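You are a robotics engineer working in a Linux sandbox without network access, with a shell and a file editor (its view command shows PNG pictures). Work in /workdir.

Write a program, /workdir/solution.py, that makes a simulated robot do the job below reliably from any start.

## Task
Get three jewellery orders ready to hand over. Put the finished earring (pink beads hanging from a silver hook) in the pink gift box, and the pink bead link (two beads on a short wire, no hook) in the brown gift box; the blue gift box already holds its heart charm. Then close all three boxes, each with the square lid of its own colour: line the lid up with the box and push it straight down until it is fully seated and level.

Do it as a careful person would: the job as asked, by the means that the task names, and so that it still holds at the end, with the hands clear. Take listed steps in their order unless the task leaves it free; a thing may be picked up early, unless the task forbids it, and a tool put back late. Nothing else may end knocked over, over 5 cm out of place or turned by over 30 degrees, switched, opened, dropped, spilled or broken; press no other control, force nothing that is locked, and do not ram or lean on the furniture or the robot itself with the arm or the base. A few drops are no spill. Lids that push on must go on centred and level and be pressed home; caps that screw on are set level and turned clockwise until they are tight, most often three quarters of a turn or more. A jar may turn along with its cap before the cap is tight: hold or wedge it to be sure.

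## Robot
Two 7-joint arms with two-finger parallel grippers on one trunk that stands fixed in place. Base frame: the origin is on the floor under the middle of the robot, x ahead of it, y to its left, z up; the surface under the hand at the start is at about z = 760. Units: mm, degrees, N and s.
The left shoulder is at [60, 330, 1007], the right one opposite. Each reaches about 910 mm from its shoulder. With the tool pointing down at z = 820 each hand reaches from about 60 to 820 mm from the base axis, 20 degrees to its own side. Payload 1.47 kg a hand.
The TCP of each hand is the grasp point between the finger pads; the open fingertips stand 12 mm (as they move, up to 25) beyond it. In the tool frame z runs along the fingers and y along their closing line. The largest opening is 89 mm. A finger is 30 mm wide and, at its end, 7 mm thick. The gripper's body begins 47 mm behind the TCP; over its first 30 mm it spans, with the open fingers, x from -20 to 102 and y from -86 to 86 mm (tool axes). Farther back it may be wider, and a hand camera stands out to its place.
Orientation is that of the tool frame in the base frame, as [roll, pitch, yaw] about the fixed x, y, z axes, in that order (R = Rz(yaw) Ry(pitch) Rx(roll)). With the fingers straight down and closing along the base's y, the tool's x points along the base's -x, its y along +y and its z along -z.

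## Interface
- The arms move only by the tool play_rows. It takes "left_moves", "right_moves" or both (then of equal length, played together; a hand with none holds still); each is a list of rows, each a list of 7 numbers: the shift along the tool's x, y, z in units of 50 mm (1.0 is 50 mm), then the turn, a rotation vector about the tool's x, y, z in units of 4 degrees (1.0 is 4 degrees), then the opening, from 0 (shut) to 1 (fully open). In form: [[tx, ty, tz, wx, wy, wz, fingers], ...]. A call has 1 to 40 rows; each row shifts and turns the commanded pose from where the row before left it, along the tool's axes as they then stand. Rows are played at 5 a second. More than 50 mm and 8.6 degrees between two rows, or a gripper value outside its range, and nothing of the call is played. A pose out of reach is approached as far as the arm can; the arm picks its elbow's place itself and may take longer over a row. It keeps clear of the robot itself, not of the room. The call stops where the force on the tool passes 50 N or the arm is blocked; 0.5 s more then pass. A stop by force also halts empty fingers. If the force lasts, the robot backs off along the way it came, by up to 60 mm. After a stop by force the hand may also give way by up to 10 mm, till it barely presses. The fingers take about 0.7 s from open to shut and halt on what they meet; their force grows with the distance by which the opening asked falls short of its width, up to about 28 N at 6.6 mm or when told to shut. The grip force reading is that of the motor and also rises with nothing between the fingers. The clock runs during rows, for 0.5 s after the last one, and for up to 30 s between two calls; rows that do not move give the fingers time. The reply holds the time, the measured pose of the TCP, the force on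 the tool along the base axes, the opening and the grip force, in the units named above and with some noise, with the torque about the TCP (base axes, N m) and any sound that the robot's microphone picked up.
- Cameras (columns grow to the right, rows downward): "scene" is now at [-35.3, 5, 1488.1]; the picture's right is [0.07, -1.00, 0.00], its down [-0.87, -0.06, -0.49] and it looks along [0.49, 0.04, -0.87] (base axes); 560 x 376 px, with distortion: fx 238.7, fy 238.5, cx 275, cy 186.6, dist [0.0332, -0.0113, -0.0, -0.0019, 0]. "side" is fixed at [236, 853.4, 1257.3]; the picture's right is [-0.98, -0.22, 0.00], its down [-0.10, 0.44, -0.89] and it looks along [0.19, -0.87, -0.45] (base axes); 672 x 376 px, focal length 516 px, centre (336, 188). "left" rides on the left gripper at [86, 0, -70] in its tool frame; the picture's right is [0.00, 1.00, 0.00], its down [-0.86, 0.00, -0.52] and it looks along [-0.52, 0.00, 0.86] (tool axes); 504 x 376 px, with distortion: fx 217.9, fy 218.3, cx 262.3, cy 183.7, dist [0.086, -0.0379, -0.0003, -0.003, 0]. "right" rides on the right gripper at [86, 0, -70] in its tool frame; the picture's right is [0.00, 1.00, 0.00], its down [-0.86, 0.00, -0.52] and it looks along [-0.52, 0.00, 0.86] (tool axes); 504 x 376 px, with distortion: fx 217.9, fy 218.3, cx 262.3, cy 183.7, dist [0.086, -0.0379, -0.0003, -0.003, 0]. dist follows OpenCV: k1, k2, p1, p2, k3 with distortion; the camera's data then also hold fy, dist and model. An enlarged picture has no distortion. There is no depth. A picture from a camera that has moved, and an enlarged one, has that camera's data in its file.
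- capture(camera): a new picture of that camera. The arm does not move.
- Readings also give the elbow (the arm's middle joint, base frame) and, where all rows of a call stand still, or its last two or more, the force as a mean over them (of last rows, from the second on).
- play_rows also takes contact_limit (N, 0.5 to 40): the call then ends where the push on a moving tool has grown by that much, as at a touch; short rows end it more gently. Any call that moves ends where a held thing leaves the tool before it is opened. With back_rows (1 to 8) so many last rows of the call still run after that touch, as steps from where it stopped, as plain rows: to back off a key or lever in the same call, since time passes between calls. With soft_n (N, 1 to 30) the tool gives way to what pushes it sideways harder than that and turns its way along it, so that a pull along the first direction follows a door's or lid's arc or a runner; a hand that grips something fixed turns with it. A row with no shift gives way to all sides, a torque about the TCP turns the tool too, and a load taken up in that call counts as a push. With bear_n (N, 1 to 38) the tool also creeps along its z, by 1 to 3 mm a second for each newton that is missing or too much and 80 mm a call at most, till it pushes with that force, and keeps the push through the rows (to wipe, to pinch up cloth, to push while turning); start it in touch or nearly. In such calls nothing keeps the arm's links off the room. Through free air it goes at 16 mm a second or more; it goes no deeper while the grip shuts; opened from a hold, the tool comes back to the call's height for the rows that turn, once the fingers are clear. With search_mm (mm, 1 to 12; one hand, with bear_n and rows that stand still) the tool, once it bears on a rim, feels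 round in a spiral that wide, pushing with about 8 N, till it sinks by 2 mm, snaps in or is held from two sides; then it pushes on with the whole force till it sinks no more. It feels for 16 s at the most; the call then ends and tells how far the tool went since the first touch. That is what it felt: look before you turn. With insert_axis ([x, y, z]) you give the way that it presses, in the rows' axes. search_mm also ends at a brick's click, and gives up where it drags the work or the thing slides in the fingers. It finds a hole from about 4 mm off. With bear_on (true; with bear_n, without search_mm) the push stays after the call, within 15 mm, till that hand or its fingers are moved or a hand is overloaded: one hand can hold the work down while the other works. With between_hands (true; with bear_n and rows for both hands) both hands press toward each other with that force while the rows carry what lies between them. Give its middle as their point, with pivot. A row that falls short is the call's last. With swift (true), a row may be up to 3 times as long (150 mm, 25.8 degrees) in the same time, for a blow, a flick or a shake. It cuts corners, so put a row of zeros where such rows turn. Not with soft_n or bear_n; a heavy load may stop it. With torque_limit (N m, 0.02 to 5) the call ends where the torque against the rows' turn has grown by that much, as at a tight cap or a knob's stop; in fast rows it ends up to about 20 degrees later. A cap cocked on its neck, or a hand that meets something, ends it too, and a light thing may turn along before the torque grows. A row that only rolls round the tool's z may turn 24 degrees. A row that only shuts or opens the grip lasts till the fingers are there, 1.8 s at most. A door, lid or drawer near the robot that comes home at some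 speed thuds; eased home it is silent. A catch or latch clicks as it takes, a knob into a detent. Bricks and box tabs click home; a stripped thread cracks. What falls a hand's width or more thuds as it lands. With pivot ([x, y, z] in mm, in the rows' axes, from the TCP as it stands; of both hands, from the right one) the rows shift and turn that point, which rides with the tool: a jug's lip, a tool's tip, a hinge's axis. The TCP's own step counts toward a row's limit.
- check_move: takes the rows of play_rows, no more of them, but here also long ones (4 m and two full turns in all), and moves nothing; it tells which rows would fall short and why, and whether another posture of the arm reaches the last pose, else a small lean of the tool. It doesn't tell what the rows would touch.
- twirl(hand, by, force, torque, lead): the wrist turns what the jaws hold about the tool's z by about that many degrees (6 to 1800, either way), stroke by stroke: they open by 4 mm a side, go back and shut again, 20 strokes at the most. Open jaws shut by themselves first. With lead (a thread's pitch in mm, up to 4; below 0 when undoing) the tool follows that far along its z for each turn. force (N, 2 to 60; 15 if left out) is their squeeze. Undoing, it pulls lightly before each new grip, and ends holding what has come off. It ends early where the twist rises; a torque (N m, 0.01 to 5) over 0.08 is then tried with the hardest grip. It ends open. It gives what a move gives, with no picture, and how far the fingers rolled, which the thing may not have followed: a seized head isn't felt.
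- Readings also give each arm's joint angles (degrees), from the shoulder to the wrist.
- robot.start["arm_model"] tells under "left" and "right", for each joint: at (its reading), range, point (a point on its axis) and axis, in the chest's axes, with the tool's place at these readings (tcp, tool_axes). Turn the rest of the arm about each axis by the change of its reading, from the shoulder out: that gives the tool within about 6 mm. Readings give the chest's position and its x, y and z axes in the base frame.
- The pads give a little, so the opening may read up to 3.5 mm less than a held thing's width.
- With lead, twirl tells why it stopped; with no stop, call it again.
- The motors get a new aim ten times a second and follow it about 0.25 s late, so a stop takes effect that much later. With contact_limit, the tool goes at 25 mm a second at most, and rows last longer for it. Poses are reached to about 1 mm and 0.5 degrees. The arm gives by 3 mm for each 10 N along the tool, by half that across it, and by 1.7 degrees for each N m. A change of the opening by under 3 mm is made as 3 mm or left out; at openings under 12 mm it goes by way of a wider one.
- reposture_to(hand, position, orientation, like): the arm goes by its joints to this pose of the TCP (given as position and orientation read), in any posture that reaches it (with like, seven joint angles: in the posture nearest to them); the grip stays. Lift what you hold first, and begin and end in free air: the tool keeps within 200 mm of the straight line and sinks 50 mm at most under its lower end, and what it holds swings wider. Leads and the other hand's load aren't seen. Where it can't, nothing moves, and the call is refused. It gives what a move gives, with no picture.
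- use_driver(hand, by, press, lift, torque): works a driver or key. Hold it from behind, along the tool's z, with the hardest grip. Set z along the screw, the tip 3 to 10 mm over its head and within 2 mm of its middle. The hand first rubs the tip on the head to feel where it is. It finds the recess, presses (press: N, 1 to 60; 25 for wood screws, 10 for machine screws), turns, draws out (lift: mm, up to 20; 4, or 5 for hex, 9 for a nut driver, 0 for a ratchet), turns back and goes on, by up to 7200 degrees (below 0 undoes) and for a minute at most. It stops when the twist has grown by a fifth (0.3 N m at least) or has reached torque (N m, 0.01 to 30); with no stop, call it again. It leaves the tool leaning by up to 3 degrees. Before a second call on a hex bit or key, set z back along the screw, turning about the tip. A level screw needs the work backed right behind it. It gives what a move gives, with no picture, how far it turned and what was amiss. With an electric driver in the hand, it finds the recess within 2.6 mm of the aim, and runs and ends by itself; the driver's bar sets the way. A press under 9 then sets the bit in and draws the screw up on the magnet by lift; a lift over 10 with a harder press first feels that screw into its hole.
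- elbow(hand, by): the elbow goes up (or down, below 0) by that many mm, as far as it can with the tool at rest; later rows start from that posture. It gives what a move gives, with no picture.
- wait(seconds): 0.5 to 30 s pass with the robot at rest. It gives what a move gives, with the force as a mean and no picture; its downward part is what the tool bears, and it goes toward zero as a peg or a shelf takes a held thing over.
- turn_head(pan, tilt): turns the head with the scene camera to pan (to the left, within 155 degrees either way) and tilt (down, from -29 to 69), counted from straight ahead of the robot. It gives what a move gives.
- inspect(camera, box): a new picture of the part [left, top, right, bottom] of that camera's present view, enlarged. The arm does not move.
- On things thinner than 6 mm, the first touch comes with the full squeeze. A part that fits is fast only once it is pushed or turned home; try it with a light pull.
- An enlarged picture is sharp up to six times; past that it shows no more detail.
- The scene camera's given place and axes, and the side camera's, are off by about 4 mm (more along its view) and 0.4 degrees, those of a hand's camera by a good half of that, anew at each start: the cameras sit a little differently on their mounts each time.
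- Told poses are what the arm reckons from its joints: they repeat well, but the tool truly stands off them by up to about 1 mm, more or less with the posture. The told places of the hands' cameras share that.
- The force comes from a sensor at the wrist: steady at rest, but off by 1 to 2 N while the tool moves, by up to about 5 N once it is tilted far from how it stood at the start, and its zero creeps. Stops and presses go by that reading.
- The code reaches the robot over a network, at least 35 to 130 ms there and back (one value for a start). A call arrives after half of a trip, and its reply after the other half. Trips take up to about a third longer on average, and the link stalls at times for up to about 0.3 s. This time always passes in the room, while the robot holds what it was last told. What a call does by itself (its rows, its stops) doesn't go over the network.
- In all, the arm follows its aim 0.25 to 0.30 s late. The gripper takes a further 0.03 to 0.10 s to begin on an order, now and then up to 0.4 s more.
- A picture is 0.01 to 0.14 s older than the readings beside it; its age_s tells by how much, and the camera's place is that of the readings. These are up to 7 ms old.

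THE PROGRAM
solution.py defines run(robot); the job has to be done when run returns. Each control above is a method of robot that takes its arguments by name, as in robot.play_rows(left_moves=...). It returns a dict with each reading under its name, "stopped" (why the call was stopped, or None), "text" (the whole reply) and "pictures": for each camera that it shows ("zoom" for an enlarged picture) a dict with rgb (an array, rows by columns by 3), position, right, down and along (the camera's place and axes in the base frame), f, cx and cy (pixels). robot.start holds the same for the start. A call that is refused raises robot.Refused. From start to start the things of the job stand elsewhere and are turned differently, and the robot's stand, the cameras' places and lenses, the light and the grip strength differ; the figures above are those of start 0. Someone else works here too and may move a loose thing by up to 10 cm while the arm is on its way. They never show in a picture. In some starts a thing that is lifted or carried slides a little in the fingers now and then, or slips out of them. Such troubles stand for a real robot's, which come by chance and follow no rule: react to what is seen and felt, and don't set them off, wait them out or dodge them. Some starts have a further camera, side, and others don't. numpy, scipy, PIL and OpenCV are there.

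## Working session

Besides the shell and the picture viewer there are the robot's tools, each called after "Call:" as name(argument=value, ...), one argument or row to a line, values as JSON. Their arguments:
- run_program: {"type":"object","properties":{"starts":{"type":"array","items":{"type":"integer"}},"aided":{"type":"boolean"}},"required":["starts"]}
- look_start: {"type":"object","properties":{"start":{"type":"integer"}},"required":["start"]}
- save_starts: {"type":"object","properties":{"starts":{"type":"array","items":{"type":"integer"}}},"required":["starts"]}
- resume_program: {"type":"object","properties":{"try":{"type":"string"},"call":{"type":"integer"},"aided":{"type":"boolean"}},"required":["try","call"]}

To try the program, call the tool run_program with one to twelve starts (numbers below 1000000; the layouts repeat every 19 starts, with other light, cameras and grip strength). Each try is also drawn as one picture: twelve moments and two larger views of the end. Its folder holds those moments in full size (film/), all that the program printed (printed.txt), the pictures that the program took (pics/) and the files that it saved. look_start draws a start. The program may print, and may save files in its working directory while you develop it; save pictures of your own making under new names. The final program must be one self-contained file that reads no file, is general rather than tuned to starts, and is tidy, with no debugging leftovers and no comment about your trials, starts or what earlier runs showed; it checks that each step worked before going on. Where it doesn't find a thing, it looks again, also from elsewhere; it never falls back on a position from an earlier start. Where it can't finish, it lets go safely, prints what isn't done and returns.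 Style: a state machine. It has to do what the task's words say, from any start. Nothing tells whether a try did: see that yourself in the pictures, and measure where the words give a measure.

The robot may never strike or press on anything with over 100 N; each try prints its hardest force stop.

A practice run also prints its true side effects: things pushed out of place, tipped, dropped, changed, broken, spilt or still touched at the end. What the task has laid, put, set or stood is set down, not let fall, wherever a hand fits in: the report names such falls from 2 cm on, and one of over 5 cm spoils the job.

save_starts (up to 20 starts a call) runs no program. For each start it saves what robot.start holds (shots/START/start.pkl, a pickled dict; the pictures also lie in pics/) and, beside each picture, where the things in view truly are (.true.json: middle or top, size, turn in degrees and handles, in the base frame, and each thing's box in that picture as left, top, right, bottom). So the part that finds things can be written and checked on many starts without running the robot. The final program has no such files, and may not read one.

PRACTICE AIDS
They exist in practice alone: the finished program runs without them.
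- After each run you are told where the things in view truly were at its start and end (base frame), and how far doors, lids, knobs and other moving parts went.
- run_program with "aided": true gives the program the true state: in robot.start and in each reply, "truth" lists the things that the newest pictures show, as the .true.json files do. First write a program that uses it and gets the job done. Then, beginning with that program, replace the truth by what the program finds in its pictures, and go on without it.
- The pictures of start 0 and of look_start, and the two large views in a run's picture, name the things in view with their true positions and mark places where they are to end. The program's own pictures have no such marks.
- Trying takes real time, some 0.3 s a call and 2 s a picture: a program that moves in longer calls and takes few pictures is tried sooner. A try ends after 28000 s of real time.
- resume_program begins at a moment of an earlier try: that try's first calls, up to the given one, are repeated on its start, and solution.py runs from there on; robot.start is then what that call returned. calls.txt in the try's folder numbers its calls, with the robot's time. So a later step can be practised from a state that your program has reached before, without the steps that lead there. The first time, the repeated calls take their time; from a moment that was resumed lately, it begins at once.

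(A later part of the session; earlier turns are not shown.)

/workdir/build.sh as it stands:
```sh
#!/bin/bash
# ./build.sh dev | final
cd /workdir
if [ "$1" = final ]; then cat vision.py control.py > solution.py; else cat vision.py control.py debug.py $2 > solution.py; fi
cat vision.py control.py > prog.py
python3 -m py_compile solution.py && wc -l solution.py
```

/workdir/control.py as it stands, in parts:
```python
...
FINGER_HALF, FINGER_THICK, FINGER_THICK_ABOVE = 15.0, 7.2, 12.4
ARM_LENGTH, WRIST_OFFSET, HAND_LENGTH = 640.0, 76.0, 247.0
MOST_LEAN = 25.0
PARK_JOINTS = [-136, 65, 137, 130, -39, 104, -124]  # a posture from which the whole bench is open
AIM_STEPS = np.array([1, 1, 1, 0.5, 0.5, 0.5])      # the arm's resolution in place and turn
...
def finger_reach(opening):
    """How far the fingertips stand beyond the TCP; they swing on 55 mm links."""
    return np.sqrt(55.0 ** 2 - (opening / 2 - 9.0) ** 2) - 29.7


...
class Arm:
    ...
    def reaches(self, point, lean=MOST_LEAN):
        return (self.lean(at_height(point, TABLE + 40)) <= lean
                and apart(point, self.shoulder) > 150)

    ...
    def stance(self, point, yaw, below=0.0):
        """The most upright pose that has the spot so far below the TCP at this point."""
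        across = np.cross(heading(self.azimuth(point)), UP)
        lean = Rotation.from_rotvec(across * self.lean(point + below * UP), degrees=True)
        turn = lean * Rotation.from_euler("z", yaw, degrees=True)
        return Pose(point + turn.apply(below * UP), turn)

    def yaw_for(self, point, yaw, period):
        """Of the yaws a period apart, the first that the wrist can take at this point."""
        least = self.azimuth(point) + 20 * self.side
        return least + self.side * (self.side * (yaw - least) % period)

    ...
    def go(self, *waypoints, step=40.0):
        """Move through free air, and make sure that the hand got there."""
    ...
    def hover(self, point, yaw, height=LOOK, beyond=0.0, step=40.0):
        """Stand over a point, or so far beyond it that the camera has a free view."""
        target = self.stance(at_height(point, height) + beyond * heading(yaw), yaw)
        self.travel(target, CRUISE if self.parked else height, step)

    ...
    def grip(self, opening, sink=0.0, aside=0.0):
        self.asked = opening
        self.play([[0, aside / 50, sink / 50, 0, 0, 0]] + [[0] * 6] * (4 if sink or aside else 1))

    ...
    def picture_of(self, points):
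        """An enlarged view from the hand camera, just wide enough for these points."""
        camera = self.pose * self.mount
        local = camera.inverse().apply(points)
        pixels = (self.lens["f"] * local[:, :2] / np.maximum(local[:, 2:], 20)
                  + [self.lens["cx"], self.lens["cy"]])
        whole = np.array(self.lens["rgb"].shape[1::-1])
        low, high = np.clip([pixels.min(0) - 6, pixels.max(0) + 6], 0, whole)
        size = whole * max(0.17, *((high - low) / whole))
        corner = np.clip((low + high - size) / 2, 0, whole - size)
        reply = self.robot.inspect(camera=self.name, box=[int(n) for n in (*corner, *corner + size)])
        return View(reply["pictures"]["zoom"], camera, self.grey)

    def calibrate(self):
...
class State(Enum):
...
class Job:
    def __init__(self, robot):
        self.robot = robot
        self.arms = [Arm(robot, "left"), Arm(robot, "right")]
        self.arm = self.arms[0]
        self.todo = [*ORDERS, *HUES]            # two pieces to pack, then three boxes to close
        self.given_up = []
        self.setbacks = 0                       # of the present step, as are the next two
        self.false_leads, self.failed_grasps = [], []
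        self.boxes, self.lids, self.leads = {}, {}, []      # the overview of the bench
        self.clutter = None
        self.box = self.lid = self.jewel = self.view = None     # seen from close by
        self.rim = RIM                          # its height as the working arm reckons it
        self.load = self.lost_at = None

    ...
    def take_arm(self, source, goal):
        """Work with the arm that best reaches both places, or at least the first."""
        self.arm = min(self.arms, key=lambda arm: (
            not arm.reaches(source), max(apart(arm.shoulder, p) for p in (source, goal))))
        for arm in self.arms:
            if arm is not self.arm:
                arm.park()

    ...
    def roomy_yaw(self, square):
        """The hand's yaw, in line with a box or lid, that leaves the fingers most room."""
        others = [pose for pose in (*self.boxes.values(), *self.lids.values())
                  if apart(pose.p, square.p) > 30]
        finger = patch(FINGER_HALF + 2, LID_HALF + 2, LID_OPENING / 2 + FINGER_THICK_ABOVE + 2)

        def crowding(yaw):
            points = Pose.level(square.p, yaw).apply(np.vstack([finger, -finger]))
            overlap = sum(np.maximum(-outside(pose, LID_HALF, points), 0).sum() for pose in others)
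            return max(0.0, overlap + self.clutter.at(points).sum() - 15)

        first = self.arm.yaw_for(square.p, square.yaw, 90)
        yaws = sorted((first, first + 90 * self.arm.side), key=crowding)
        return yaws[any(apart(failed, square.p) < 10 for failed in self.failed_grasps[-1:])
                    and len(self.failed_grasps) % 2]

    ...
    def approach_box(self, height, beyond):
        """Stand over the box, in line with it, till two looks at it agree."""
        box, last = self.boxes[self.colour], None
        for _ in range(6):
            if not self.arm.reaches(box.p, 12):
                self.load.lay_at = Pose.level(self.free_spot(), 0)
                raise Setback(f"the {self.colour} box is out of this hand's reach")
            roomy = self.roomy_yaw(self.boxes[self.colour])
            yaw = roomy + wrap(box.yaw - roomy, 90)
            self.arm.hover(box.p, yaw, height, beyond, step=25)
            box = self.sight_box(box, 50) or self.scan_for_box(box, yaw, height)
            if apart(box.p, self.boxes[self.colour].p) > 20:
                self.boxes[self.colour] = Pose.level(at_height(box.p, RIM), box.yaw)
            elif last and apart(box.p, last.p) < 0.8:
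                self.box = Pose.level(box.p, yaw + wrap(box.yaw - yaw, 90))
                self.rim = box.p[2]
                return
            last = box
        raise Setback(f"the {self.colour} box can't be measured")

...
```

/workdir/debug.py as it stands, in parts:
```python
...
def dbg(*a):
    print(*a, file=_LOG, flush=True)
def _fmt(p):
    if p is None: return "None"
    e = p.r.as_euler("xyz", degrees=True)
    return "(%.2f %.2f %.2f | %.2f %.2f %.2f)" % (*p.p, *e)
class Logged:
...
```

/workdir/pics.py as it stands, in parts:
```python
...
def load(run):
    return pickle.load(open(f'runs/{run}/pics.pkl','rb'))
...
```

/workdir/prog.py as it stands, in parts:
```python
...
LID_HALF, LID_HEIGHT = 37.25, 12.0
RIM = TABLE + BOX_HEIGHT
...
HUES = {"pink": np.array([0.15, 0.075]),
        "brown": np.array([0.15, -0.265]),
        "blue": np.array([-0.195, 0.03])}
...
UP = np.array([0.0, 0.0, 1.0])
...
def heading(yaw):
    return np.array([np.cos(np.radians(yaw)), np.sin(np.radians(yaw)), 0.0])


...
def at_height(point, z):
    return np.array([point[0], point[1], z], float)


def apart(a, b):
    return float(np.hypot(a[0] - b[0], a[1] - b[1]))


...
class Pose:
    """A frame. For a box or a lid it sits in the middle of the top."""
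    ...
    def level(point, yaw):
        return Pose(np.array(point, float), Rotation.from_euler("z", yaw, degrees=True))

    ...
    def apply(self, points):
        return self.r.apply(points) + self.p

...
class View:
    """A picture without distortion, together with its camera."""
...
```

View /workdir/view/a.png

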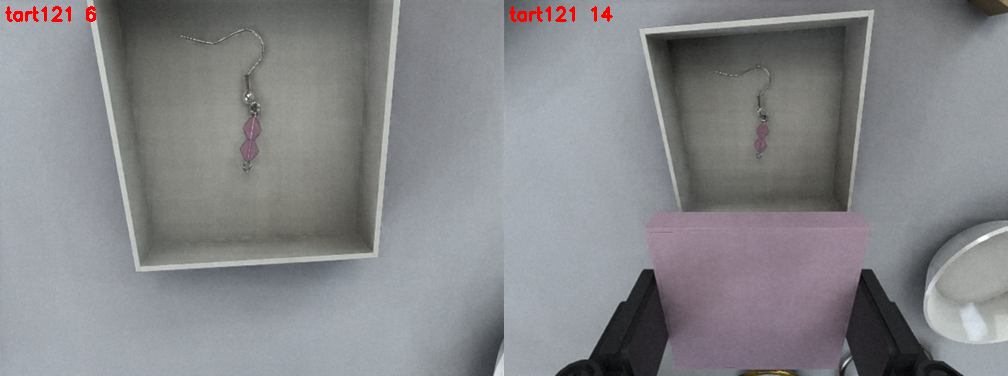

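```bash
cd /workdir; cat runs/0[1-4]*_start*/log.txt | grep -E "^!! " | sed -E 's/(pink|brown|blue)/C/; s/(left|right)/H/g; s/row [0-9]+/row N/' | cut -c1-110 | sort | uniq -c | sort -rn; grep -l "== search" runs/0[1-4]*_start*/log.txt | tr '\n' ' '; cat inj.py
```

```text
     62 !! setback the fingers did not get down to the beads
     62 !! setback *
     47 !! setback the lid caught on the rim
     27 !! setback it is not what the head camera saw
     14 !! setback the lid is not seated
     11 !! setback the fingers did not get down into the box
     10 !! setback the fingers did not close on the beads
      9 !! the H arm fell short of its aim
      8 !! setback the lid slid in the fingers
      6 !! setback the H arm was stopped: stopped in row N (H hand): the held thing H the tool; the commanded pose is 
      5 !! setback the H arm fell short of its aim
      3 !! setback it is not to be seen in its box
      1 !! setback the lid is not to be seen on its box
      1 !! setback the lid is not to be seen in the hand
      1 !! setback the H arm was stopped: stopped in row N (H hand): the force on the tool passed its limit at 50 N (t
      1 !! setback the C box can't be measured
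      1 !! setback a thing is nowhere to be seen
      1 !! INJECT link mid (603.90 158.00 820.30 | -0.00 -0.40 132.90)
      1 !! INJECT link mid (548.60 -71.20 820.60 | 0.10 0.20 16.60)
      1 !! INJECT link mid (529.10 -14.00 821.10 | 0.30 0.30 25.40)
      1 !! INJECT link mid (528.70 -12.80 819.40 | 0.10 -0.10 25.30)
      1 !! INJECT link mid (527.40 -44.70 821.90 | 0.00 0.30 -66.70)
      1 !! INJECT link mid (477.20 191.40 821.20 | 0.10 0.10 73.20)
      1 !! INJECT link mid (476.40 192.00 821.30 | -0.10 -0.20 73.00)
      1 !! INJECT link mid (476.20 192.10 821.10 | 0.00 0.10 72.90)
      1 !! INJECT link mid (466.10 20.20 820.10 | 0.00 -0.20 12.20)
      1 !! INJECT link mid (465.70 19.70 819.10 | -0.40 -0.40 12.40)
      1 !! INJECT link mid (460.40 169.60 820.40 | -0.10 -0.30 69.90)
      1 !! INJECT link mid (376.50 135.90 820.40 | -0.10 0.10 64.50)
      1 !! INJECT link mid (374.50 123.80 820.10 | -0.30 0.30 37.40)
      1 !! INJECT link hover (550.70 -92.70 820.30 | 0.10 -0.10 2.80)
      1 !! INJECT link hover (502.80 -100.10 820.50 | -0.00 -0.20 49.50)
      1 !! INJECT link hover (494.10 -51.90 819.90 | 0.10 -0.10 54.70)
      1 !! INJECT link hover (475.30 -118.10 819.80 | 0.10 -0.30 58.90)
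      1 !! INJECT link hover (474.60 -118.10 820.80 | -0.30 0.10 59.40)
      1 !! INJECT link hover (466.60 -65.30 822.30 | -0.50 -0.10 10.10)
      1 !! INJECT link hover (430.20 -318.30 821.80 | 0.00 -0.10 -99.60)
      1 !! INJECT link hover (409.00 190.00 820.80 | 0.20 0.40 44.40)
      1 !! INJECT earring mid (628.00 -445.60 842.50 | 0.10 0.10 -128.30)
      1 !! INJECT earring mid (603.10 -348.90 842.10 | -0.10 -0.40 177.60)
      1 !! INJECT earring mid (594.90 -84.30 842.40 | -0.00 0.00 -88.20)
      1 !! INJECT earring mid (546.60 -118.10 842.50 | 0.10 0.30 -31.70)
      1 !! INJECT earring mid (546.60 -117.70 842.80 | -0.10 0.20 -31.40)
      1 !! INJECT earring mid (543.80 -47.60 842.50 | -0.10 -0.10 -20.60)
      1 !! INJECT earring mid (533.10 -239.50 842.70 | -0.10 0.10 -144.80)
      1 !! INJECT earring mid (532.70 -240.20 843.10 | -0.10 0.10 -144.20)
      1 !! INJECT earring mid (532.70 -239.30 843.10 | 0.10 -0.10 -144.30)
      1 !! INJECT earring mid (515.30 -301.10 842.20 | -0.50 -0.10 -57.40)
      1 !! INJECT earring mid (491.20 -137.30 843.10 | 0.20 0.20 -110.40)
      1 !! INJECT earring mid (395.10 -53.60 841.80 | -0.30 -0.00 -33.40)
      1 !! INJECT earring hover (721.00 15.20 841.40 | 2.40 -7.80 7.50)
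      1 !! INJECT earring hover (635.30 1.00 842.00 | -0.00 -0.20 -61.90)
      1 !! INJECT earring hover (612.70 -281.00 843.40 | -0.00 0.00 -41.30)
      1 !! INJECT earring hover (534.30 -106.00 842.70 | 0.10 0.00 -64.30)
      1 !! INJECT earring hover (533.50 -104.50 841.20 | 0.00 -0.30 -64.00)
      1 !! INJECT earring hover (518.30 96.80 842.90 | 0.10 0.30 11.40)
      1 !! INJECT earring hover (490.10 -53.70 840.80 | 0.30 -0.10 -88.30)
      1 !! INJECT earring hover (488.00 49.60 841.60 | 0.00 -0.10 -78.90)
      1 !! INJECT earring hover (460.90 -37.70 841.80 | -0.20 -0.30 -79.70)
      1 !! INJECT C mid (618.10 138.80 820.10 | 0.00 0.00 7.30)
      1 !! INJECT C mid (561.00 -110.80 820.40 | 0.30 0.30 -150.20)
      1 !! INJECT C mid (535.90 -156.30 820.20 | -0.10 0.00 -62.40)
      1 !! INJECT C mid (516.50 -118.00 820.40 | 0.20 0.10 -15.30)
      1 !! INJECT C mid (482.40 132.30 820.40 | -0.30 -0.00 23.00)
      1 !! INJECT C mid (428.40 7.80 819.90 | -0.20 0.00 -3.20)
      1 !! INJECT C mid (363.10 44.30 820.20 | 0.10 0.10 89.70)
      1 !! INJECT C mid (318.80 -188.90 819.90 | 0.10 -0.10 -3.50)
      1 !! INJECT C mid (309.80 96.70 819.60 | -0.10 0.10 -23.00)
      1 !! INJECT C hover (587.70 184.80 821.40 | 0.50 0.30 89.50)
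      1 !! INJECT C hover (579.10 -275.40 820.40 | 0.20 0.00 -78.30)
      1 !! INJECT C hover (571.90 110.50 821.60 | 0.20 0.10 0.20)
      1 !! INJECT C hover (531.30 -86.40 818.70 | -0.20 -0.30 -28.30)
      1 !! INJECT C hover (526.20 102.80 819.70 | 0.30 0.20 -0.60)
      1 !! INJECT C hover (492.40 51.20 820.00 | 0.10 -0.10 -61.70)
      1 !! INJECT C hover (487.80 -173.70 819.80 | -0.30 0.20 -30.70)
      1 !! INJECT C hover (487.30 35.70 819.90 | -0.10 -0.10 -89.20)
      1 !! INJECT C hover (481.10 151.10 820.30 | 0.00 -0.00 89.90)
      1 !! INJECT C hover (471.80 200.50 819.50 | 0.20 -0.10 92.20)
      1 !! INJECT C hover (419.40 160.40 820.60 | -0.10 -0.30 0.10)
runs/013_start12/log.txt runs/017_start12/log.txt runs/021_start12/log.txt runs/022_start12/log.txt runs/023_start20/log.txt runs/024_start20/log.txt runs/024_start77/log.txt runs/025_start0/log.txt runs/025_start1/log.txt runs/025_start11/log.txt runs/025_start13/log.txt runs/025_start16/log.txt runs/025_start3/log.txt runs/025_start4/log.txt runs/025_start9/log.txt runs/026_start11/log.txt runs/026_start14/log.txt runs/027_start2/log.txt runs/027_start8/log.txt runs/033_start135/log.txt runs/036_start117/log.txt runs/036_start124/log.txt 
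# ---- practice only: let go once in each step
import random
TRIES = 6
_J = {}
_hover = Arm.hover
def _drop(arm):
    was = arm.asked
    arm.grip(was + (12 if was < 20 else 6)); arm.play([[0] * 6] * 2); arm.grip(was)
    dbg("!! INJECT", _J["job"].step, _J["mode"], _fmt(arm.pose))
    raise Setback("*")
def _hover2(self, point, yaw, height=LOOK, beyond=0.0, step=40.0):
    job = _J["job"]
    if sys._getframe(1).f_code.co_name == "approach_box" and job.step not in _J and job.step in _J["steps"]:
        _J[job.step] = 1
        u = _J["rng"].random(); _J["mode"] = "mid" if u < 0.45 else "hover"
        if u < 0.45:
            f = _J["rng"].uniform(0.15, 0.95)
            p = self.pose.p + f * (point + beyond * heading(yaw) - self.pose.p)
            y0 = self.coordinates(self.pose)[5]
            _hover(self, p, y0 + f * wrap(yaw - y0), height, 0, step)
        else:
            _hover(self, point, yaw, height, beyond, step)
        _drop(self)
    _hover(self, point, yaw, height, beyond, step)
Arm.hover = _hover2
_as = Job.after_setback
def _after(self, trouble):
    import io, contextlib
    with contextlib.redirect_stdout(io.StringIO()):
        return _as(self, trouble)
Job.after_setback = _after
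def run(robot):
    job = _J["job"] = Job(Logged(robot))
    _J["rng"] = random.Random(str(robot.start["left_position"])); _J["steps"] = STEPS
    job.todo = list(STEPS)
    try:
        job.run()
    finally:
        pickle.dump(_PICS, open("pics.pkl", "wb"))
```

```bash
cd /workdir && cat > t49.py <<'E'
import re,glob,numpy as np
seen={}
for f in sorted(glob.glob('runs/0[234]*_start*/log.txt')):
    s=int(f.split('start')[1].split('/')[0])%19
    if s in seen: continue
    L=open(f).read().split('\n')
    l=next((x for x in L if x.startswith('   boxes')),None)
    if not l: continue
    b,li=l.split('lids')
    g=lambda t:{c:np.array([float(x),float(y)]) for c,x,y in re.findall(r"'(\w+)': '\((\S+) (\S+)",t)}
    B,Li=g(b),g(li)
    if len(B)==3 and len(Li)==3: seen[s]=(B,Li)
R=lambda p,s:np.hypot(p[0]-60,p[1]-330*s)
rel={k:[] for k in 'pb bb pl bl ul'.split()}; offs=[]
for s,(B,Li) in sorted(seen.items()):
    o=np.array([round((B['blue'][0]-30)/50)*50+30,round((B['blue'][1]-10)/50)*50+10]); offs.append(o)
    for k,p in zip(rel,(B['pink'],B['brown'],Li['pink'],Li['brown'],Li['blue'])): rel[k].append(p-o)
    print(s,o,' '.join('%s(%4.0f,%4.0f)'%(k,*rel[k][-1]) for k in rel),'worst r',[int(min(max(R(B[c],a),R(Li[c],a)) for a in (1,-1))) for c in B])
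rng=np.random.default_rng(0); n=0;hand=0;none=0
for _ in range(20000):
    o=offs[rng.integers(len(offs))]; h=x=False
    for b,l in (('pb','pl'),('bb','bl')):
        pb,pl=[o+rel[k][rng.integers(len(offs))]+rng.normal(0,15,2) for k in (b,l)]
        h|=min(max(R(pb,a),R(pl,a)) for a in (1,-1))>716
        x|=max(min(R(p,a) for a in (1,-1)) for p in (pb,pl))>716
    hand+=h;none+=x
print(hand/200,'% no one arm;',none/200,'% neither arm')
E
python3 t49.py
```

```text
0 [480 160] pb(   5,-223) bb(-137,-177) pl( -55,-474) bl(-136,-313) ul(-120,   6) worst r [450, 502, 421]
1 [480 160] pb(  14,-175) bb( -98, -77) pl(  21,-273) bl(-113,-169) ul( -56, 335) worst r [456, 457, 536]
2 [480  60] pb( -98, -29) bb(  -1,-188) pl(-115,-272) bl( -11,-451) ul( -85, 316) worst r [490, 464, 484]
3 [580 160] pb( -99, -71) bb(-126,-312) pl(   9,-287) bl(-127,-526) ul(  27, 317) worst r [432, 566, 593]
4 [530 110] pb(  32,-344) bb( -63,-197) pl(  34,-446) bl(  41,-222) ul(  68, 370) worst r [511, 558, 555]
5 [480 110] pb( -22,-114) bb(-138, -18) pl(   5,-464) bl(-143,-279) ul(-102, 153) worst r [476, 514, 507]
6 [480 110] pb( 201, -99) bb(-100,  52) pl(  37,-181) bl(-134,-290) ul(  38, 209) worst r [698, 477, 584]
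7 [530 110] pb(  53,-366) bb( -92,-389) pl( -22,-495) bl(  16,-246) ul(  38, 143) worst r [527, 524, 522]
8 [580  60] pb(  32,-176) bb( -65,-154) pl(  -3,-456) bl( -36,-324) ul( -74, 128) worst r [512, 592, 584]
9 [580 110] pb(-103, -30) bb( -96,-219) pl(  55,-136) bl(-108,-320) ul(  39, 311) worst r [478, 567, 650]
10 [480 160] pb(-101,  -5) bb(   7,-278) pl(  45,-425) bl( -31,-121) ul(-115, 176) worst r [458, 536, 580]
11 [480 110] pb( -10,-167) bb(-125,-218) pl(  -1,-477) bl(-133,-343) ul(  90, 371) worst r [532, 492, 368]
12 [580 160] pb(  43,-127) bb(-126,-147) pl( 105,-474) bl( -90,-446) ul( -37, 332) worst r [522, 548, 670]
13 [480 110] pb(  17,-113) bb( -88, -82) pl(  59,-356) bl( -92,-215) ul(-104, 204) worst r [545, 488, 476]
14 [480 110] pb(-109, -16) bb( -66,-184) pl(  70,-406) bl(  48,-260) ul( -53, 343) worst r [471, 500, 525]
15 [530 110] pb(  53,-150) bb(-121, -70) pl(  57,-465) bl(-117,-218) ul( -55, 115) worst r [522, 508, 598]
16 [380 160] pb(-126,-104) bb(-110,   3) pl( -49,-430) bl( -36,-328) ul(  43, 146) worst r [363, 536, 432]
17 [480 110] pb( -94,  -6) bb(-103,-135) pl(  32,-274) bl(-110,-341) ul( -72, 263) worst r [476, 440, 542]
18 [480  60] pb(  36,-129) bb( -98, -27) pl(-138,-131) bl(  45,-400) ul(  15, 254) worst r [500, 485, 525]
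2.71 % no one arm; 2.025 % neither arm
```

```bash
cd /workdir && cp control.py control_old7.py && python3 - <<'E'
def sub(path, pairs):
    s=open(path).read()
    for a,b in pairs:
        assert s.count(a)==1,(a,s.count(a))
        s=s.replace(a,b)
    open(path,'w').write(s)
sub('control.py',[
('''MOST_LEAN = 25.0
''','''MOST_LEAN, EASY_LEAN = 25.0, 12.0
'''),
('''    def yaw_for(self, point, yaw, period):
''','''    def pitch_for(self, point, yaw):
        """The lean about the closing line alone that brings the hand here with reach to spare."""
        azimuth = self.azimuth(point)
        lean = self.lean(at_height(point, RIM + 30) + 10 * heading(azimuth))
        return float(np.clip(-lean / np.cos(np.radians(yaw - azimuth)), -20, 20))

    def yaw_for(self, point, yaw, period):
'''),
('''        reply = self.robot.inspect(camera=self.name, box=[int(n) for n in (*corner, *corner + size)])
        return View(reply["pictures"]["zoom"], camera, self.grey)
''','''        box = [int(n) for n in (*corner, *corner + size)]
        reply = self.robot.inspect(camera=self.name, box=box)
        return View(reply["pictures"]["zoom"], camera, self.grey)
'''),
('''            not arm.reaches(source), max(apart(arm.shoulder, p) for p in (source, goal))))
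''','''            not arm.reaches(source), not arm.reaches(source, EASY_LEAN),
            max(apart(arm.shoulder, p) for p in (source, goal))))
'''),
('''        """The hand's yaw, in line with a box or lid, that leaves the fingers most room."""
''','''        """The hand's yaw, in line with a box or lid, with the least pitch and the most room."""
'''),
('''        yaws = sorted((first, first + 90 * self.arm.side), key=crowding)
''','''        yaws = sorted((first, first + 90 * self.arm.side), key=lambda yaw: (
            abs(self.arm.pitch_for(square.p, yaw)) // 4, crowding(yaw)))
'''),
('''            if not self.arm.reaches(box.p, 12):
''','''            if not self.arm.reaches(box.p, EASY_LEAN):
'''),
('''        arm = self.arm
        grasp = self.lid if self.lid.tilt > 2 else Pose.level(self.lid.p, self.lid.yaw)
        down = grasp * Pose.level((finger_reach(2 * LID_HALF) + 2.5 - LID_HEIGHT) * UP, 0)
        lift = down.r.apply(UP)
''','''        """Take the lid by its sides, the hand pitched if the lid or its box lies far off."""
        arm, box = self.arm, self.boxes[self.colour]
        pitch = max(arm.pitch_for(self.lid.p, self.lid.yaw),
                    arm.pitch_for(box.p, self.roomy_yaw(box)) * arm.reaches(box.p, EASY_LEAN),
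                    key=abs)
        top = self.lid if self.lid.tilt > 2 else Pose.level(self.lid.p, self.lid.yaw)
        depth = LID_HEIGHT - 2.5 - 0.7 * FINGER_HALF * abs(np.sin(np.radians(pitch)))
        down = (top * Pose(-depth * UP, Rotation.from_euler("y", pitch, degrees=True))
                * Pose.level(finger_reach(2 * LID_HALF) * UP, 0))
        lift = top.r.apply(UP)
'''),
])
E
cat > exp17.py <<'E'
# ---- practice only: pretend shorter arms
_SHORT = {}
_sv = Job.survey
def _survey(self):
    global ARM_LENGTH
    r = _sv(self)
    if not _SHORT:
        worst = max(min(max(apart(a.shoulder, self.boxes[c].p), apart(a.shoulder, self.lids[c].p)) for a in self.arms) for c in HUES)
        ARM_LENGTH = _SHORT["l"] = worst - 76 - 38
        dbg("SHORT", worst, ARM_LENGTH)
    return r
Job.survey = _survey
_pf = Job.pick_lid
def _pick(self):
    r = _pf(self); dbg("    PITCH", _fmt(self.load.in_hand)); return r
Job.pick_lid = _pick
def run(robot):
    job = Job(Logged(robot)); job.todo = list(HUES)
    try:
        job.run()
    finally:
        pickle.dump(_PICS, open("pics.pkl", "wb"))
E
./build.sh dev exp17.py
```

```text
1504 solution.py
```

Call:
run_program(
  starts=[6,9,12,3,15,4],
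)

```text
start 6: the program ran to its end; ended at 156 s after 114 calls; force stops 0; side effects: none; picture: runs/043_start6/film.png
truly, at the start (base frame, mm): gift box middle [374.0, 157.0, 773.0], turned 135.0 degrees; gift box middle [676.0, 6.0, 773.0], turned -82.0 degrees; gift box lid middle [512.0, -77.0, 766.0], turned -122.0 degrees; gift box lid middle [341.0, -187.0, 766.0], turned 71.0 degrees; gift box lid middle [510.0, 314.0, 766.0], turned -26.0 degrees; gift box middle [480.0, 110.0, 773.0], turned -90.0 degrees; heart charm middle [489.0, 110.0, 762.0], turned -90.0 degrees; round-nose pliers handle middle [582.0, -55.0, 766.0], turned to -0.0 degrees (shut 0.0, open 15.0); round-nose pliers middle [607.0, -52.0, 766.0], turned -90.0 degrees; sorting dish middle [650.0, -200.0, 772.0], turned -90.0 degrees; bead drop middle [468.0, -404.0, 763.0], turned to -60.6 degrees (shut -125.0, open 125.0); steel bangle middle [700.0, -285.0, 762.0], turned -90.0 degrees; brass bangle middle [670.0, -370.0, 762.0], turned -90.0 degrees; sorting dish middle [630.0, 380.0, 772.0], turned -90.0 degrees; sponge middle [630.0, -480.0, 776.0]
truly, at the end (base frame, mm): gift box middle [374.0, 157.0, 773.0], turned 135.0 degrees; gift box middle [679.0, 8.0, 773.0], turned -83.0 degrees; gift box lid middle [679.0, 8.0, 781.0], turned 97.0 degrees; gift box lid middle [374.0, 157.0, 781.0], turned 45.0 degrees; gift box lid middle [480.0, 109.0, 781.0], turned -90.0 degrees; gift box middle [480.0, 109.0, 773.0], turned -90.0 degrees; bead drop middle [468.0, -404.0, 763.0], turned to -60.6 degrees (shut -125.0, open 125.0); kitchen scale tare button middle [574.0, 615.0, 779.0], slid to -0.0 (shut 0.0, open 2.0); sponge middle [630.0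, -480.0, 776.0]
truly, parts that move: round-nose pliers handle turns from 0 (shut) to 15 (open) degrees: -0 at the start, -0 to -0 on the way, -0 at the end; bead drop turns from -125 (shut) to 125 (open) degrees: -60.6 at the start, -60.6 to -60.6 on the way, -60.6 at the end; kitchen scale tare button slides from 0 (shut) to 2 (open) mm: -0 at the start, -0 to -0 on the way, -0 at the end; flat-nose pliers handle turns from 0 (shut) to 24 (open) degrees: -0 at the start, -0 to -0 on the way, -0 at the end; hook eye turns from 0 (shut) to 70 (open) degrees: -0 at the start, -0 to -0 on the way, -0 at the end; hook eye turns from 0 (shut) to 70 (open) degrees: -0 at the start, -0 to -0 on the way, -0 at the end; hook eye turns from 0 (shut) to 70 (open) degrees: -0 at the start, -0 to -0 on the way, -0 at the end; hook eye turns from 0 (shut) to 70 (open) degrees: -0 at the start, -0 to -0 on the way, -0 at the end
Both pieces are packed and all three boxes are closed.

start 9: the program ran to its end; ended at 150 s after 117 calls; force stops 0; side effects: none; picture: runs/043_start9/film.png
truly, at the start (base frame, mm): gift box middle [483.0, -109.0, 773.0], turned 165.0 degrees; gift box middle [475.0, 80.0, 773.0], turned -61.0 degrees; gift box lid middle [634.0, -26.0, 766.0], turned -11.0 degrees; gift box lid middle [472.0, -212.0, 766.0], turned -105.0 degrees; gift box lid middle [613.0, 420.0, 766.0], turned 3.0 degrees; gift box middle [580.0, 110.0, 773.0], turned -90.0 degrees; heart charm middle [589.0, 110.0, 762.0], turned -90.0 degrees; round-nose pliers handle middle [682.0, -55.0, 766.0], turned to -0.0 degrees (shut 0.0, open 15.0)
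truly, at the end (base frame, mm): bead link middle [646.0, 65.0, 763.0], turned 36.0 degrees; gift box middle [484.0, -109.0, 773.0], turned 165.0 degrees; gift box middle [475.0, 81.0, 773.0], turned -61.0 degrees; gift box lid middle [475.0, 81.0, 781.0], turned -61.0 degrees; gift box lid middle [484.0, -108.0, 781.0], turned -105.0 degrees; gift box lid middle [580.0, 110.0, 781.0], turned -90.0 degrees; gift box middle [580.0, 110.0, 773.0], turned -90.0 degrees
truly, parts that move: round-nose pliers handle turns from 0 (shut) to 15 (open) degrees: -0 at the start, -0 to -0 on the way, -0 at the end; flat-nose pliers handle turns from 0 (shut) to 24 (open) degrees: -0 at the start, -0 to -0 on the way, -0 at the end; top drawer unit drawer slides from 0 (shut) to 455 (open) mm: 0 at the start, 0 to 0 on the way, 0 at the end; kitchen scale tare button slides from 0 (shut) to 2 (open) mm: -0 at the start, -0 to -0 on the way, -0 at the end
Both pieces are packed and all three boxes are closed.

start 12: the program ran to its end; ended at 82 s after 170 calls; force stops 0; side effects: none; picture: runs/043_start12/film.png
truly, at the start (base frame, mm): gift box middle [452.0, 15.0, 773.0], turned 161.0 degrees; gift box middle [623.0, 34.0, 773.0], turned 118.0 degrees; gift box lid middle [684.0, -315.0, 766.0], turned -121.0 degrees; gift box lid middle [487.0, -287.0, 766.0], turned -166.0 degrees; gift box lid middle [542.0, 495.0, 766.0], turned -19.0 degrees; gift box middle [580.0, 160.0, 773.0], turned -90.0 degrees; heart charm middle [589.0, 160.0, 762.0], turned -90.0 degrees; round-nose pliers handle middle [682.0, -5.0, 766.0], turned to -0.0 degrees (shut 0.0, open 15.0)
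truly, at the end (base frame, mm): gift box middle [452.0, 15.0, 773.0], turned 161.0 degrees; gift box middle [623.0, 34.0, 773.0], turned 118.0 degrees; gift box lid middle [684.0, -315.0, 766.0], turned -121.0 degrees; gift box lid middle [487.0, -287.0, 766.0], turned -166.0 degrees; gift box lid middle [542.0, 495.0, 766.0], turned -19.0 degrees; gift box middle [580.0, 160.0, 773.0], turned -90.0 degrees
truly, parts that move: round-nose pliers handle turns from 0 (shut) to 15 (open) degrees: -0 at the start, -0 to -0 on the way, -0 at the end
pink: 'brown'
pink: 'brown'
pink: 'brown'
pink: 'brown'
pink: 'brown'
pink: 'brown'
pink: 'brown'
pink: 'brown'
brown: 'pink'
brown: 'pink'
brown: 'pink'
brown: 'pink'
brown: 'pink'
brown: 'pink'
brown: 'pink'
brown: 'pink'
blue: 'pink'
blue: 'pink'
blue: 'pink'
blue: 'pink'
blue: 'pink'
blue: 'pink'
blue: 'pink'
blue: 'pink'
Not done: the pink box is not closed.
Not done: the brown box is not closed.
Not done: the blue box is not closed.

start 3: the program ran to its end; ended at 148 s after 108 calls; force stops 0; side effects: none; picture: runs/043_start3/film.png
truly, at the start (base frame, mm): gift box middle [449.0, -136.0, 773.0], turned 149.0 degrees; gift box middle [475.0, 103.0, 773.0], turned -79.0 degrees; gift box lid middle [583.0, -110.0, 766.0], turned 144.0 degrees; gift box lid middle [448.0, -347.0, 766.0], turned -82.0 degrees; gift box lid middle [601.0, 492.0, 766.0], turned -147.0 degrees; gift box middle [580.0, 160.0, 773.0], turned -90.0 degrees; heart charm middle [589.0, 160.0, 762.0], turned -90.0 degrees
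truly, at the end (base frame, mm): gift box middle [450.0, -135.0, 773.0], turned 150.0 degrees; bead earring middle [526.0, -240.0, 761.0], turned 7.0 degrees; gift box middle [475.0, 105.0, 773.0], turned -78.0 degrees; gift box lid middle [475.0, 105.0, 781.0], turned -78.0 degrees; gift box lid middle [450.0, -135.0, 781.0], turned 59.0 degrees; gift box lid middle [582.0, 159.0, 781.0], turned -180.0 degrees; gift box middle [581.0, 160.0, 773.0], turned -90.0 degrees; bead drop middle [531.0, -256.0, 763.0], turned to -60.6 degrees (shut -125.0, open 125.0)
truly, parts that move: bead drop turns from -125 (shut) to 125 (open) degrees: -60.6 at the start, -60.6 to -60.6 on the way, -60.6 at the end; round-nose pliers handle turns from 0 (shut) to 15 (open) degrees: -0 at the start, -0 to -0 on the way, -0 at the end; flat-nose pliers handle turns from 0 (shut) to 24 (open) degrees: -0 at the start, -0 to -0 on the way, -0 at the end; top drawer unit drawer slides from 0 (shut) to 455 (open) mm: 0 at the start, 0 to 0 on the way, 0 at the end; kitchen scale tare button slides from 0 (shut) to 2 (open) mm: -0 at the start, -0 to -0 on the way, -0 at the end
Both pieces are packed and all three boxes are closed.

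start 15: the program ran to its end; ended at 152 s after 120 calls; force stops 0; side effects: none; picture: runs/043_start15/film.png
truly, at the start (base frame, mm): bead link middle [744.0, 346.0, 763.0], turned -97.0 degrees; gift box middle [409.0, 47.0, 773.0], turned 35.0 degrees; gift box middle [583.0, -32.0, 773.0], turned 160.0 degrees; gift box lid middle [585.0, -344.0, 766.0], turned -160.0 degrees; gift box lid middle [413.0, -100.0, 766.0], turned -172.0 degrees; gift box lid middle [475.0, 233.0, 766.0], turned -133.0 degrees; gift box middle [530.0, 110.0, 773.0], turned -90.0 degrees; round-nose pliers handle middle [632.0, -55.0, 766.0], turned to -0.0 degrees (shut 0.0, open 15.0); sorting dish middle [700.0, -200.0, 772.0], turned -90.0 degrees; round-nose pliers middle [657.0, -52.0, 766.0], turned -90.0 degrees; kitchen scale tare button middle [624.0, 615.0, 779.0], slid to -0.0 (shut 0.0, open 2.0); heart charm middle [539.0, 110.0, 762.0], turned -90.0 degrees
truly, at the end (base frame, mm): bead link middle [744.0, 346.0, 763.0], turned -97.0 degrees; gift box middle [409.0, 48.0, 773.0], turned 36.0 degrees; gift box middle [584.0, -31.0, 773.0], turned 161.0 degrees; gift box lid middle [584.0, -32.0, 781.0], turned 160.0 degrees; gift box lid middle [409.0, 48.0, 781.0], turned 126.0 degrees; gift box lid middle [530.0, 109.0, 781.0], turned 180.0 degrees; gift box middle [530.0, 110.0, 773.0], turned -90.0 degrees; kitchen scale tare button middle [624.0, 615.0, 779.0], slid to -0.0 (shut 0.0, open 2.0)
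truly, parts that move: round-nose pliers handle turns from 0 (shut) to 15 (open) degrees: -0 at the start, -0 to -0 on the way, -0 at the end; kitchen scale tare button slides from 0 (shut) to 2 (open) mm: -0 at the start, -0 to -0 on the way, -0 at the end; top drawer unit drawer slides from 0 (shut) to 455 (open) mm: 0 at the start, 0 to 0 on the way, 0 at the end; flat-nose pliers handle turns from 0 (shut) to 24 (open) degrees: -0 at the start, -0 to -0 on the way, -0 at the end; bead drop turns from -125 (shut) to 125 (open) degrees: -60.6 at the start, -60.6 to -60.6 on the way, -60.6 at the end
brown: the lid caught on the rim
Both pieces are packed and all three boxes are closed.

start 4: the program ran to its end; ended at 140 s after 109 calls; force stops 0; side effects: none; picture: runs/043_start4/film.png
truly, at the start (base frame, mm): bead link middle [523.0, 31.0, 763.0], turned -62.0 degrees; gift box middle [469.0, -85.0, 773.0], turned 144.0 degrees; gift box middle [564.0, -234.0, 773.0], turned -78.0 degrees; gift box lid middle [565.0, -336.0, 766.0], turned -6.0 degrees; gift box lid middle [572.0, -111.0, 766.0], turned -82.0 degrees; gift box lid middle [601.0, 485.0, 766.0], turned 33.0 degrees; gift box middle [530.0, 110.0, 773.0], turned -90.0 degrees; heart charm middle [539.0, 110.0, 762.0], turned -90.0 degrees; round-nose pliers handle middle [632.0, -55.0, 766.0], turned to -0.0 degrees (shut 0.0, open 15.0); round-nose pliers middle [657.0, -52.0, 766.0], turned -90.0 degrees; sorting dish middle [700.0, -200.0, 772.0], turned -90.0 degrees; sorting dish middle [680.0, 380.0, 772.0], turned -90.0 degrees; flat-nose pliers handle middle [834.0, 25.0, 764.0], turned to -0.0 degrees (shut 0.0, open 24.0)
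truly, at the end (base frame, mm): bead link middle [523.0, 31.0, 763.0], turned -62.0 degrees; gift box middle [470.0, -84.0, 773.0], turned 145.0 degrees; gift box middle [564.0, -234.0, 773.0], turned -78.0 degrees; gift box lid middle [565.0, -234.0, 781.0], turned -78.0 degrees; gift box lid middle [470.0, -84.0, 781.0], turned 55.0 degrees; gift box lid middle [530.0, 108.0, 781.0], turned -180.0 degrees; gift box middle [530.0, 109.0, 773.0], turned -90.0 degrees; bead drop middle [438.0, -340.0, 763.0], turned to -60.6 degrees (shut -125.0, open 125.0)
truly, parts that move: round-nose pliers handle turns from 0 (shut) to 15 (open) degrees: -0 at the start, -0 to -0 on the way, -0 at the end; flat-nose pliers handle turns from 0 (shut) to 24 (open) degrees: -0 at the start, -0 to -0 on the way, -0 at the end; kitchen scale tare button slides from 0 (shut) to 2 (open) mm: -0 at the start, -0 to -0 on the way, -0 at the end; bead drop turns from -125 (shut) to 125 (open) degrees: -60.6 at the start, -60.6 to -60.6 on the way, -60.6 at the end; cleaner time key slides from 0 (shut) to 2 (open) mm: -0 at the start, -0 to -0 on the way, -0 at the end; top drawer unit drawer slides from 0 (shut) to 455 (open) mm: 0 at the start, 0 to 0 on the way, 0 at the end
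Both pieces are packed and all three boxes are closed.
```

```bash
cd /workdir && for s in 6 9 3 15 4; do echo "-- $s"; grep -E "SHORT|PITCH|SETTLE|SHIFT|!!|n=8 \{'bear" runs/043_start$s/log.txt | cut -c1-135; done | grep -v SETTLE; grep -m2 -A1 "   boxes" runs/043_start12/log.txt | cut -c1-330
```

```text
-- 6
SHORT 698.0652601690379 584.0652601690379
    PITCH (1.65 -0.76 -11.21 | -0.35 14.58 -0.22)
    SHIFT (0.09 0.03 0.33 | -0.07 0.40 -0.20) 0.64 share 0.94
    SHIFT (0.06 0.00 0.18 | -0.06 0.11 -0.15) 0.29 share 1.00
     60.6 play l n=8 {'bear_n': 12.0} pos=[678.7, 7.0, 812.3] rpy=[5.5, 8.2, 6.4] F=[-4.7, 2.3, 12.2] T=[0.04, 0.19, -0.02] op=0.0/21.9
    PITCH (-0.16 -0.11 -8.55 | 0.02 -0.14 -0.10)
    SHIFT (0.03 -0.03 0.01 | -0.10 -0.09 0.02) 0.13 share 0.87
    SHIFT (0.03 -0.04 0.01 | -0.07 -0.08 0.02) 0.11 share 0.90
    106.2 play r n=8 {'bear_n': 12.0} pos=[373.9, 158.7, 811.2] rpy=[-0.6, 0.0, -44.8] F=[-2.0, -1.5, 12.3] T=[-0.04, 0.1, 0.0] op=0.0/
    PITCH (0.36 -0.57 -8.70 | 0.28 -0.23 0.11)
    SHIFT (0.03 -0.05 0.19 | 0.02 0.23 0.06) 0.35 share 0.98
    SHIFT (-0.03 -0.03 0.17 | 0.01 0.14 0.05) 0.26 share 0.94
    148.7 play l n=8 {'bear_n': 12.0} pos=[481.3, 109.0, 810.8] rpy=[-0.2, -0.1, -0.1] F=[-2.4, 3.6, 12.5] T=[0.06, -0.01, 0.01] op=0.0
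-- 9
SHORT 651.063672662513 537.063672662513
    PITCH (0.78 0.40 -10.71 | 0.25 14.34 0.38)
    SHIFT (-0.07 -0.04 -0.09 | 0.04 -0.23 0.02) 0.27 share 0.87
    SHIFT (0.07 -0.05 0.10 | 0.04 0.14 0.05) 0.21 share 1.00
     54.9 play r n=8 {'bear_n': 12.0} pos=[476.8, 80.3, 809.6] rpy=[-0.4, -0.1, -61.1] F=[-2.1, -3.5, 13.0] T=[-0.07, -0.03, -0.01] op=
    PITCH (0.29 0.45 -7.76 | 0.37 0.01 -0.06)
    SHIFT (0.12 -0.02 0.03 | 0.03 0.00 -0.01) 0.11 share 1.00
    SHIFT (0.12 -0.01 0.04 | 0.02 0.01 -0.00) 0.11 share 0.99
     95.0 play r n=8 {'bear_n': 12.0} pos=[485.1, -108.7, 810.4] rpy=[-0.5, 0.0, -15.1] F=[-1.8, -1.2, 12.3] T=[-0.06, 0.05, 0.0] op=0.
    PITCH (0.18 -0.39 -7.39 | 0.19 0.19 -0.04)
    SHIFT (-0.25 -0.11 -0.11 | 0.10 -0.54 0.07) 0.53 share 0.85
    SHIFT (0.02 -0.07 0.15 | 0.07 0.11 0.03) 0.27 share 0.99
    142.8 play l n=8 {'bear_n': 12.0} pos=[581.8, 108.5, 811.1] rpy=[0.1, 0.2, -0.1] F=[-1.2, 1.5, 12.1] T=[0.02, 0.12, 0.01] op=0.0/20
-- 3
SHORT 593.5480881537477 479.5480881537477
    PITCH (1.68 -0.61 -12.20 | -0.20 14.46 -0.20)
    SHIFT (0.05 0.00 0.04 | 0.04 -0.05 -0.10) 0.14 share 0.78
    SHIFT (0.07 0.03 0.06 | -0.05 0.03 -0.05) 0.12 share 1.00
     51.8 play r n=8 {'bear_n': 12.0} pos=[474.3, 101.7, 812.6] rpy=[-6.9, 8.7, 10.3] F=[-4.0, -3.3, 12.4] T=[-0.04, 0.05, 0.04] op=0.0
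    PITCH (0.25 0.79 -8.30 | 0.38 0.35 0.26)
    SHIFT (0.02 -0.01 0.06 | -0.00 0.03 -0.02) 0.08 share 0.89
    SHIFT (0.01 -0.01 0.07 | 0.00 0.03 -0.04) 0.09 share 0.87
     91.7 play r n=8 {'bear_n': 12.0} pos=[450.1, -136.2, 810.9] rpy=[-0.1, -0.1, -30.8] F=[-3.4, -0.7, 11.0] T=[0.0, 0.03, -0.02] op=0
    PITCH (-0.37 0.31 -8.82 | -0.05 -5.27 -0.13)
    SHIFT (0.08 -0.04 0.14 | 0.30 0.13 0.13) 0.42 share 0.99
    SHIFT (-0.05 -0.07 0.11 | 0.24 -0.11 0.05) 0.34 share 0.95
    137.9 play l n=8 {'bear_n': 12.0} pos=[580.8, 158.5, 812.0] rpy=[0.1, -0.1, 179.7] F=[-1.5, 0.8, 10.4] T=[0.08, -0.02, -0.02] op=0.
-- 15
SHORT 598.000200608372 484.000200608372
    PITCH (-1.65 0.38 -11.08 | -0.08 -16.12 -0.16)
    SHIFT (0.02 0.05 0.16 | -0.05 0.07 -0.04) 0.24 share 0.98
    SHIFT (0.04 0.04 0.16 | -0.09 0.12 -0.05) 0.29 share 0.97
     48.7 play r n=8 {'bear_n': 12.0} pos=[580.4, -33.5, 812.7] rpy=[-7.2, -7.8, -109.4] F=[-0.9, -1.0, 9.6] T=[-0.13, 0.04, -0.03] op=
    PITCH (0.05 -0.32 -9.05 | -0.20 -0.04 -0.05)
    SHIFT (0.02 -0.01 0.07 | -0.01 0.01 0.00) 0.09 share 0.98
!! setback the lid caught on the rim
    SHIFT (0.07 -0.01 0.04 | -0.07 0.05 -0.01) 0.11 share 0.95
    SHIFT (0.11 -0.02 0.05 | -0.07 0.36 -0.01) 0.33 share 1.00
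     97.9 play r n=8 {'bear_n': 12.0} pos=[410.7, 47.7, 811.0] rpy=[-0.3, -0.1, -54.8] F=[-1.3, -3.0, 13.0] T=[-0.1, 0.01, -0.01] op=0.
    PITCH (0.46 0.31 -8.34 | -0.08 -0.02 -0.19)
    SHIFT (0.08 -0.05 0.04 | 0.05 0.04 0.01) 0.10 share 0.98
    SHIFT (0.06 -0.04 0.04 | 0.03 0.01 0.03) 0.07 share 0.90
    143.2 play l n=8 {'bear_n': 12.0} pos=[531.6, 109.0, 811.0] rpy=[-0.1, 0.2, -0.2] F=[-3.0, 1.5, 11.6] T=[0.08, 0.11, 0.0] op=0.0/17
-- 4
SHORT 563.2048806572 449.20488065719996
    PITCH (-0.70 -0.04 -8.60 | 0.37 -0.46 -0.03)
    SHIFT (0.10 0.07 0.08 | 0.01 0.10 -0.02) 0.15 share 0.98
    SHIFT (0.08 0.08 0.06 | -0.02 0.06 -0.03) 0.11 share 0.99
     43.4 play r n=8 {'bear_n': 12.0} pos=[565.3, -233.7, 811.3] rpy=[0.1, -0.1, -167.9] F=[-2.7, -0.6, 11.6] T=[-0.03, 0.09, 0.0] op=0
    PITCH (-0.72 0.35 -10.50 | -0.27 -10.83 -0.09)
    SHIFT (0.03 -0.02 0.05 | 0.21 0.07 0.06) 0.23 share 0.76
    SHIFT (-0.11 -0.05 0.34 | 0.70 0.61 0.04) 1.20 share 0.76
     83.5 play r n=8 {'bear_n': 12.0} pos=[470.9, -84.7, 811.2] rpy=[-0.2, 0.1, -35.5] F=[-1.1, -1.9, 10.7] T=[-0.03, 0.05, 0.0] op=0.0
    PITCH (-1.38 0.28 -10.32 | 0.23 -12.53 -0.34)
    SHIFT (0.08 -0.05 0.03 | 0.03 0.12 0.03) 0.13 share 0.88
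    SHIFT (0.09 -0.09 0.29 | 0.64 0.61 -0.06) 1.12 share 0.86
    132.2 play l n=8 {'bear_n': 12.0} pos=[530.5, 106.7, 811.0] rpy=[-0.1, 0.3, 0.0] F=[-2.0, 1.9, 13.0] T=[0.05, 0.06, 0.0] op=0.0/15.
   boxes {'pink': '(615.71 37.13 786.00 | 0.00 0.00 28.27)', 'brown': '(447.57 18.40 786.00 | 0.00 0.00 70.75)', 'blue': '(573.56 161.57 786.00 | 0.00 0.00 -0.06)'} lids {'pink': '(676.76 -306.80 772.00 | 0.00 0.00 58.92)', 'blue': '(536.09 492.91 772.00 | 0.00 0.00 69.98)'}
   leads []
--
   boxes {'pink': '(615.69 37.15 786.00 | 0.00 0.00 28.24)', 'brown': '(447.57 18.42 786.00 | 0.00 0.00 70.75)', 'blue': '(573.57 161.57 786.00 | 0.00 0.00 -0.08)'} lids {'pink': '(676.71 -306.82 772.00 | 0.00 0.00 58.87)', 'blue': '(536.15 492.93 772.00 | 0.00 0.00 70.00)'}
   leads []
```

```bash
cd /workdir && cat > exp18.py <<'E'
# ---- practice only: pretend wider shoulders, or drag the pink box far out
_ONCE = []
_sv = Job.survey
def _survey(self):
    r = _sv(self)
    if _ONCE: return r
    _ONCE.append(1)
    box = self.boxes["pink"]
    if box.p[0] > 605 and box.p[1] > -60:
        arm = self.arms[0]; yaw = arm.yaw_for(box.p, box.yaw, 90)
        arm.grip(0.0); arm.hover(box.p, yaw)
        arm.go(arm.stance(at_height(box.p, 772), yaw, finger_reach(0)), step=10)
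        to = np.array([748.0 if box.p[0] > 650 else 735.0, 0.0, 772.0])
        arm.go(arm.stance(to, yaw, finger_reach(0)), step=4)
        arm.go(arm.stance(to - [4, 0, 0], yaw, finger_reach(0)), arm.stance(to + [-4, 0, 40], yaw, finger_reach(0)), step=10)
        return State.SURVEY
    for arm in self.arms: arm.shoulder = np.array([60.0, 560.0 * arm.side, 1007.0])
    return r
Job.survey = _survey
_pf = Job.pick_lid
def _pick(self):
    r = _pf(self); dbg("    PITCH", _fmt(self.load.in_hand)); return r
Job.pick_lid = _pick
E
./build.sh dev exp18.py
```

```text
1505 solution.py
```

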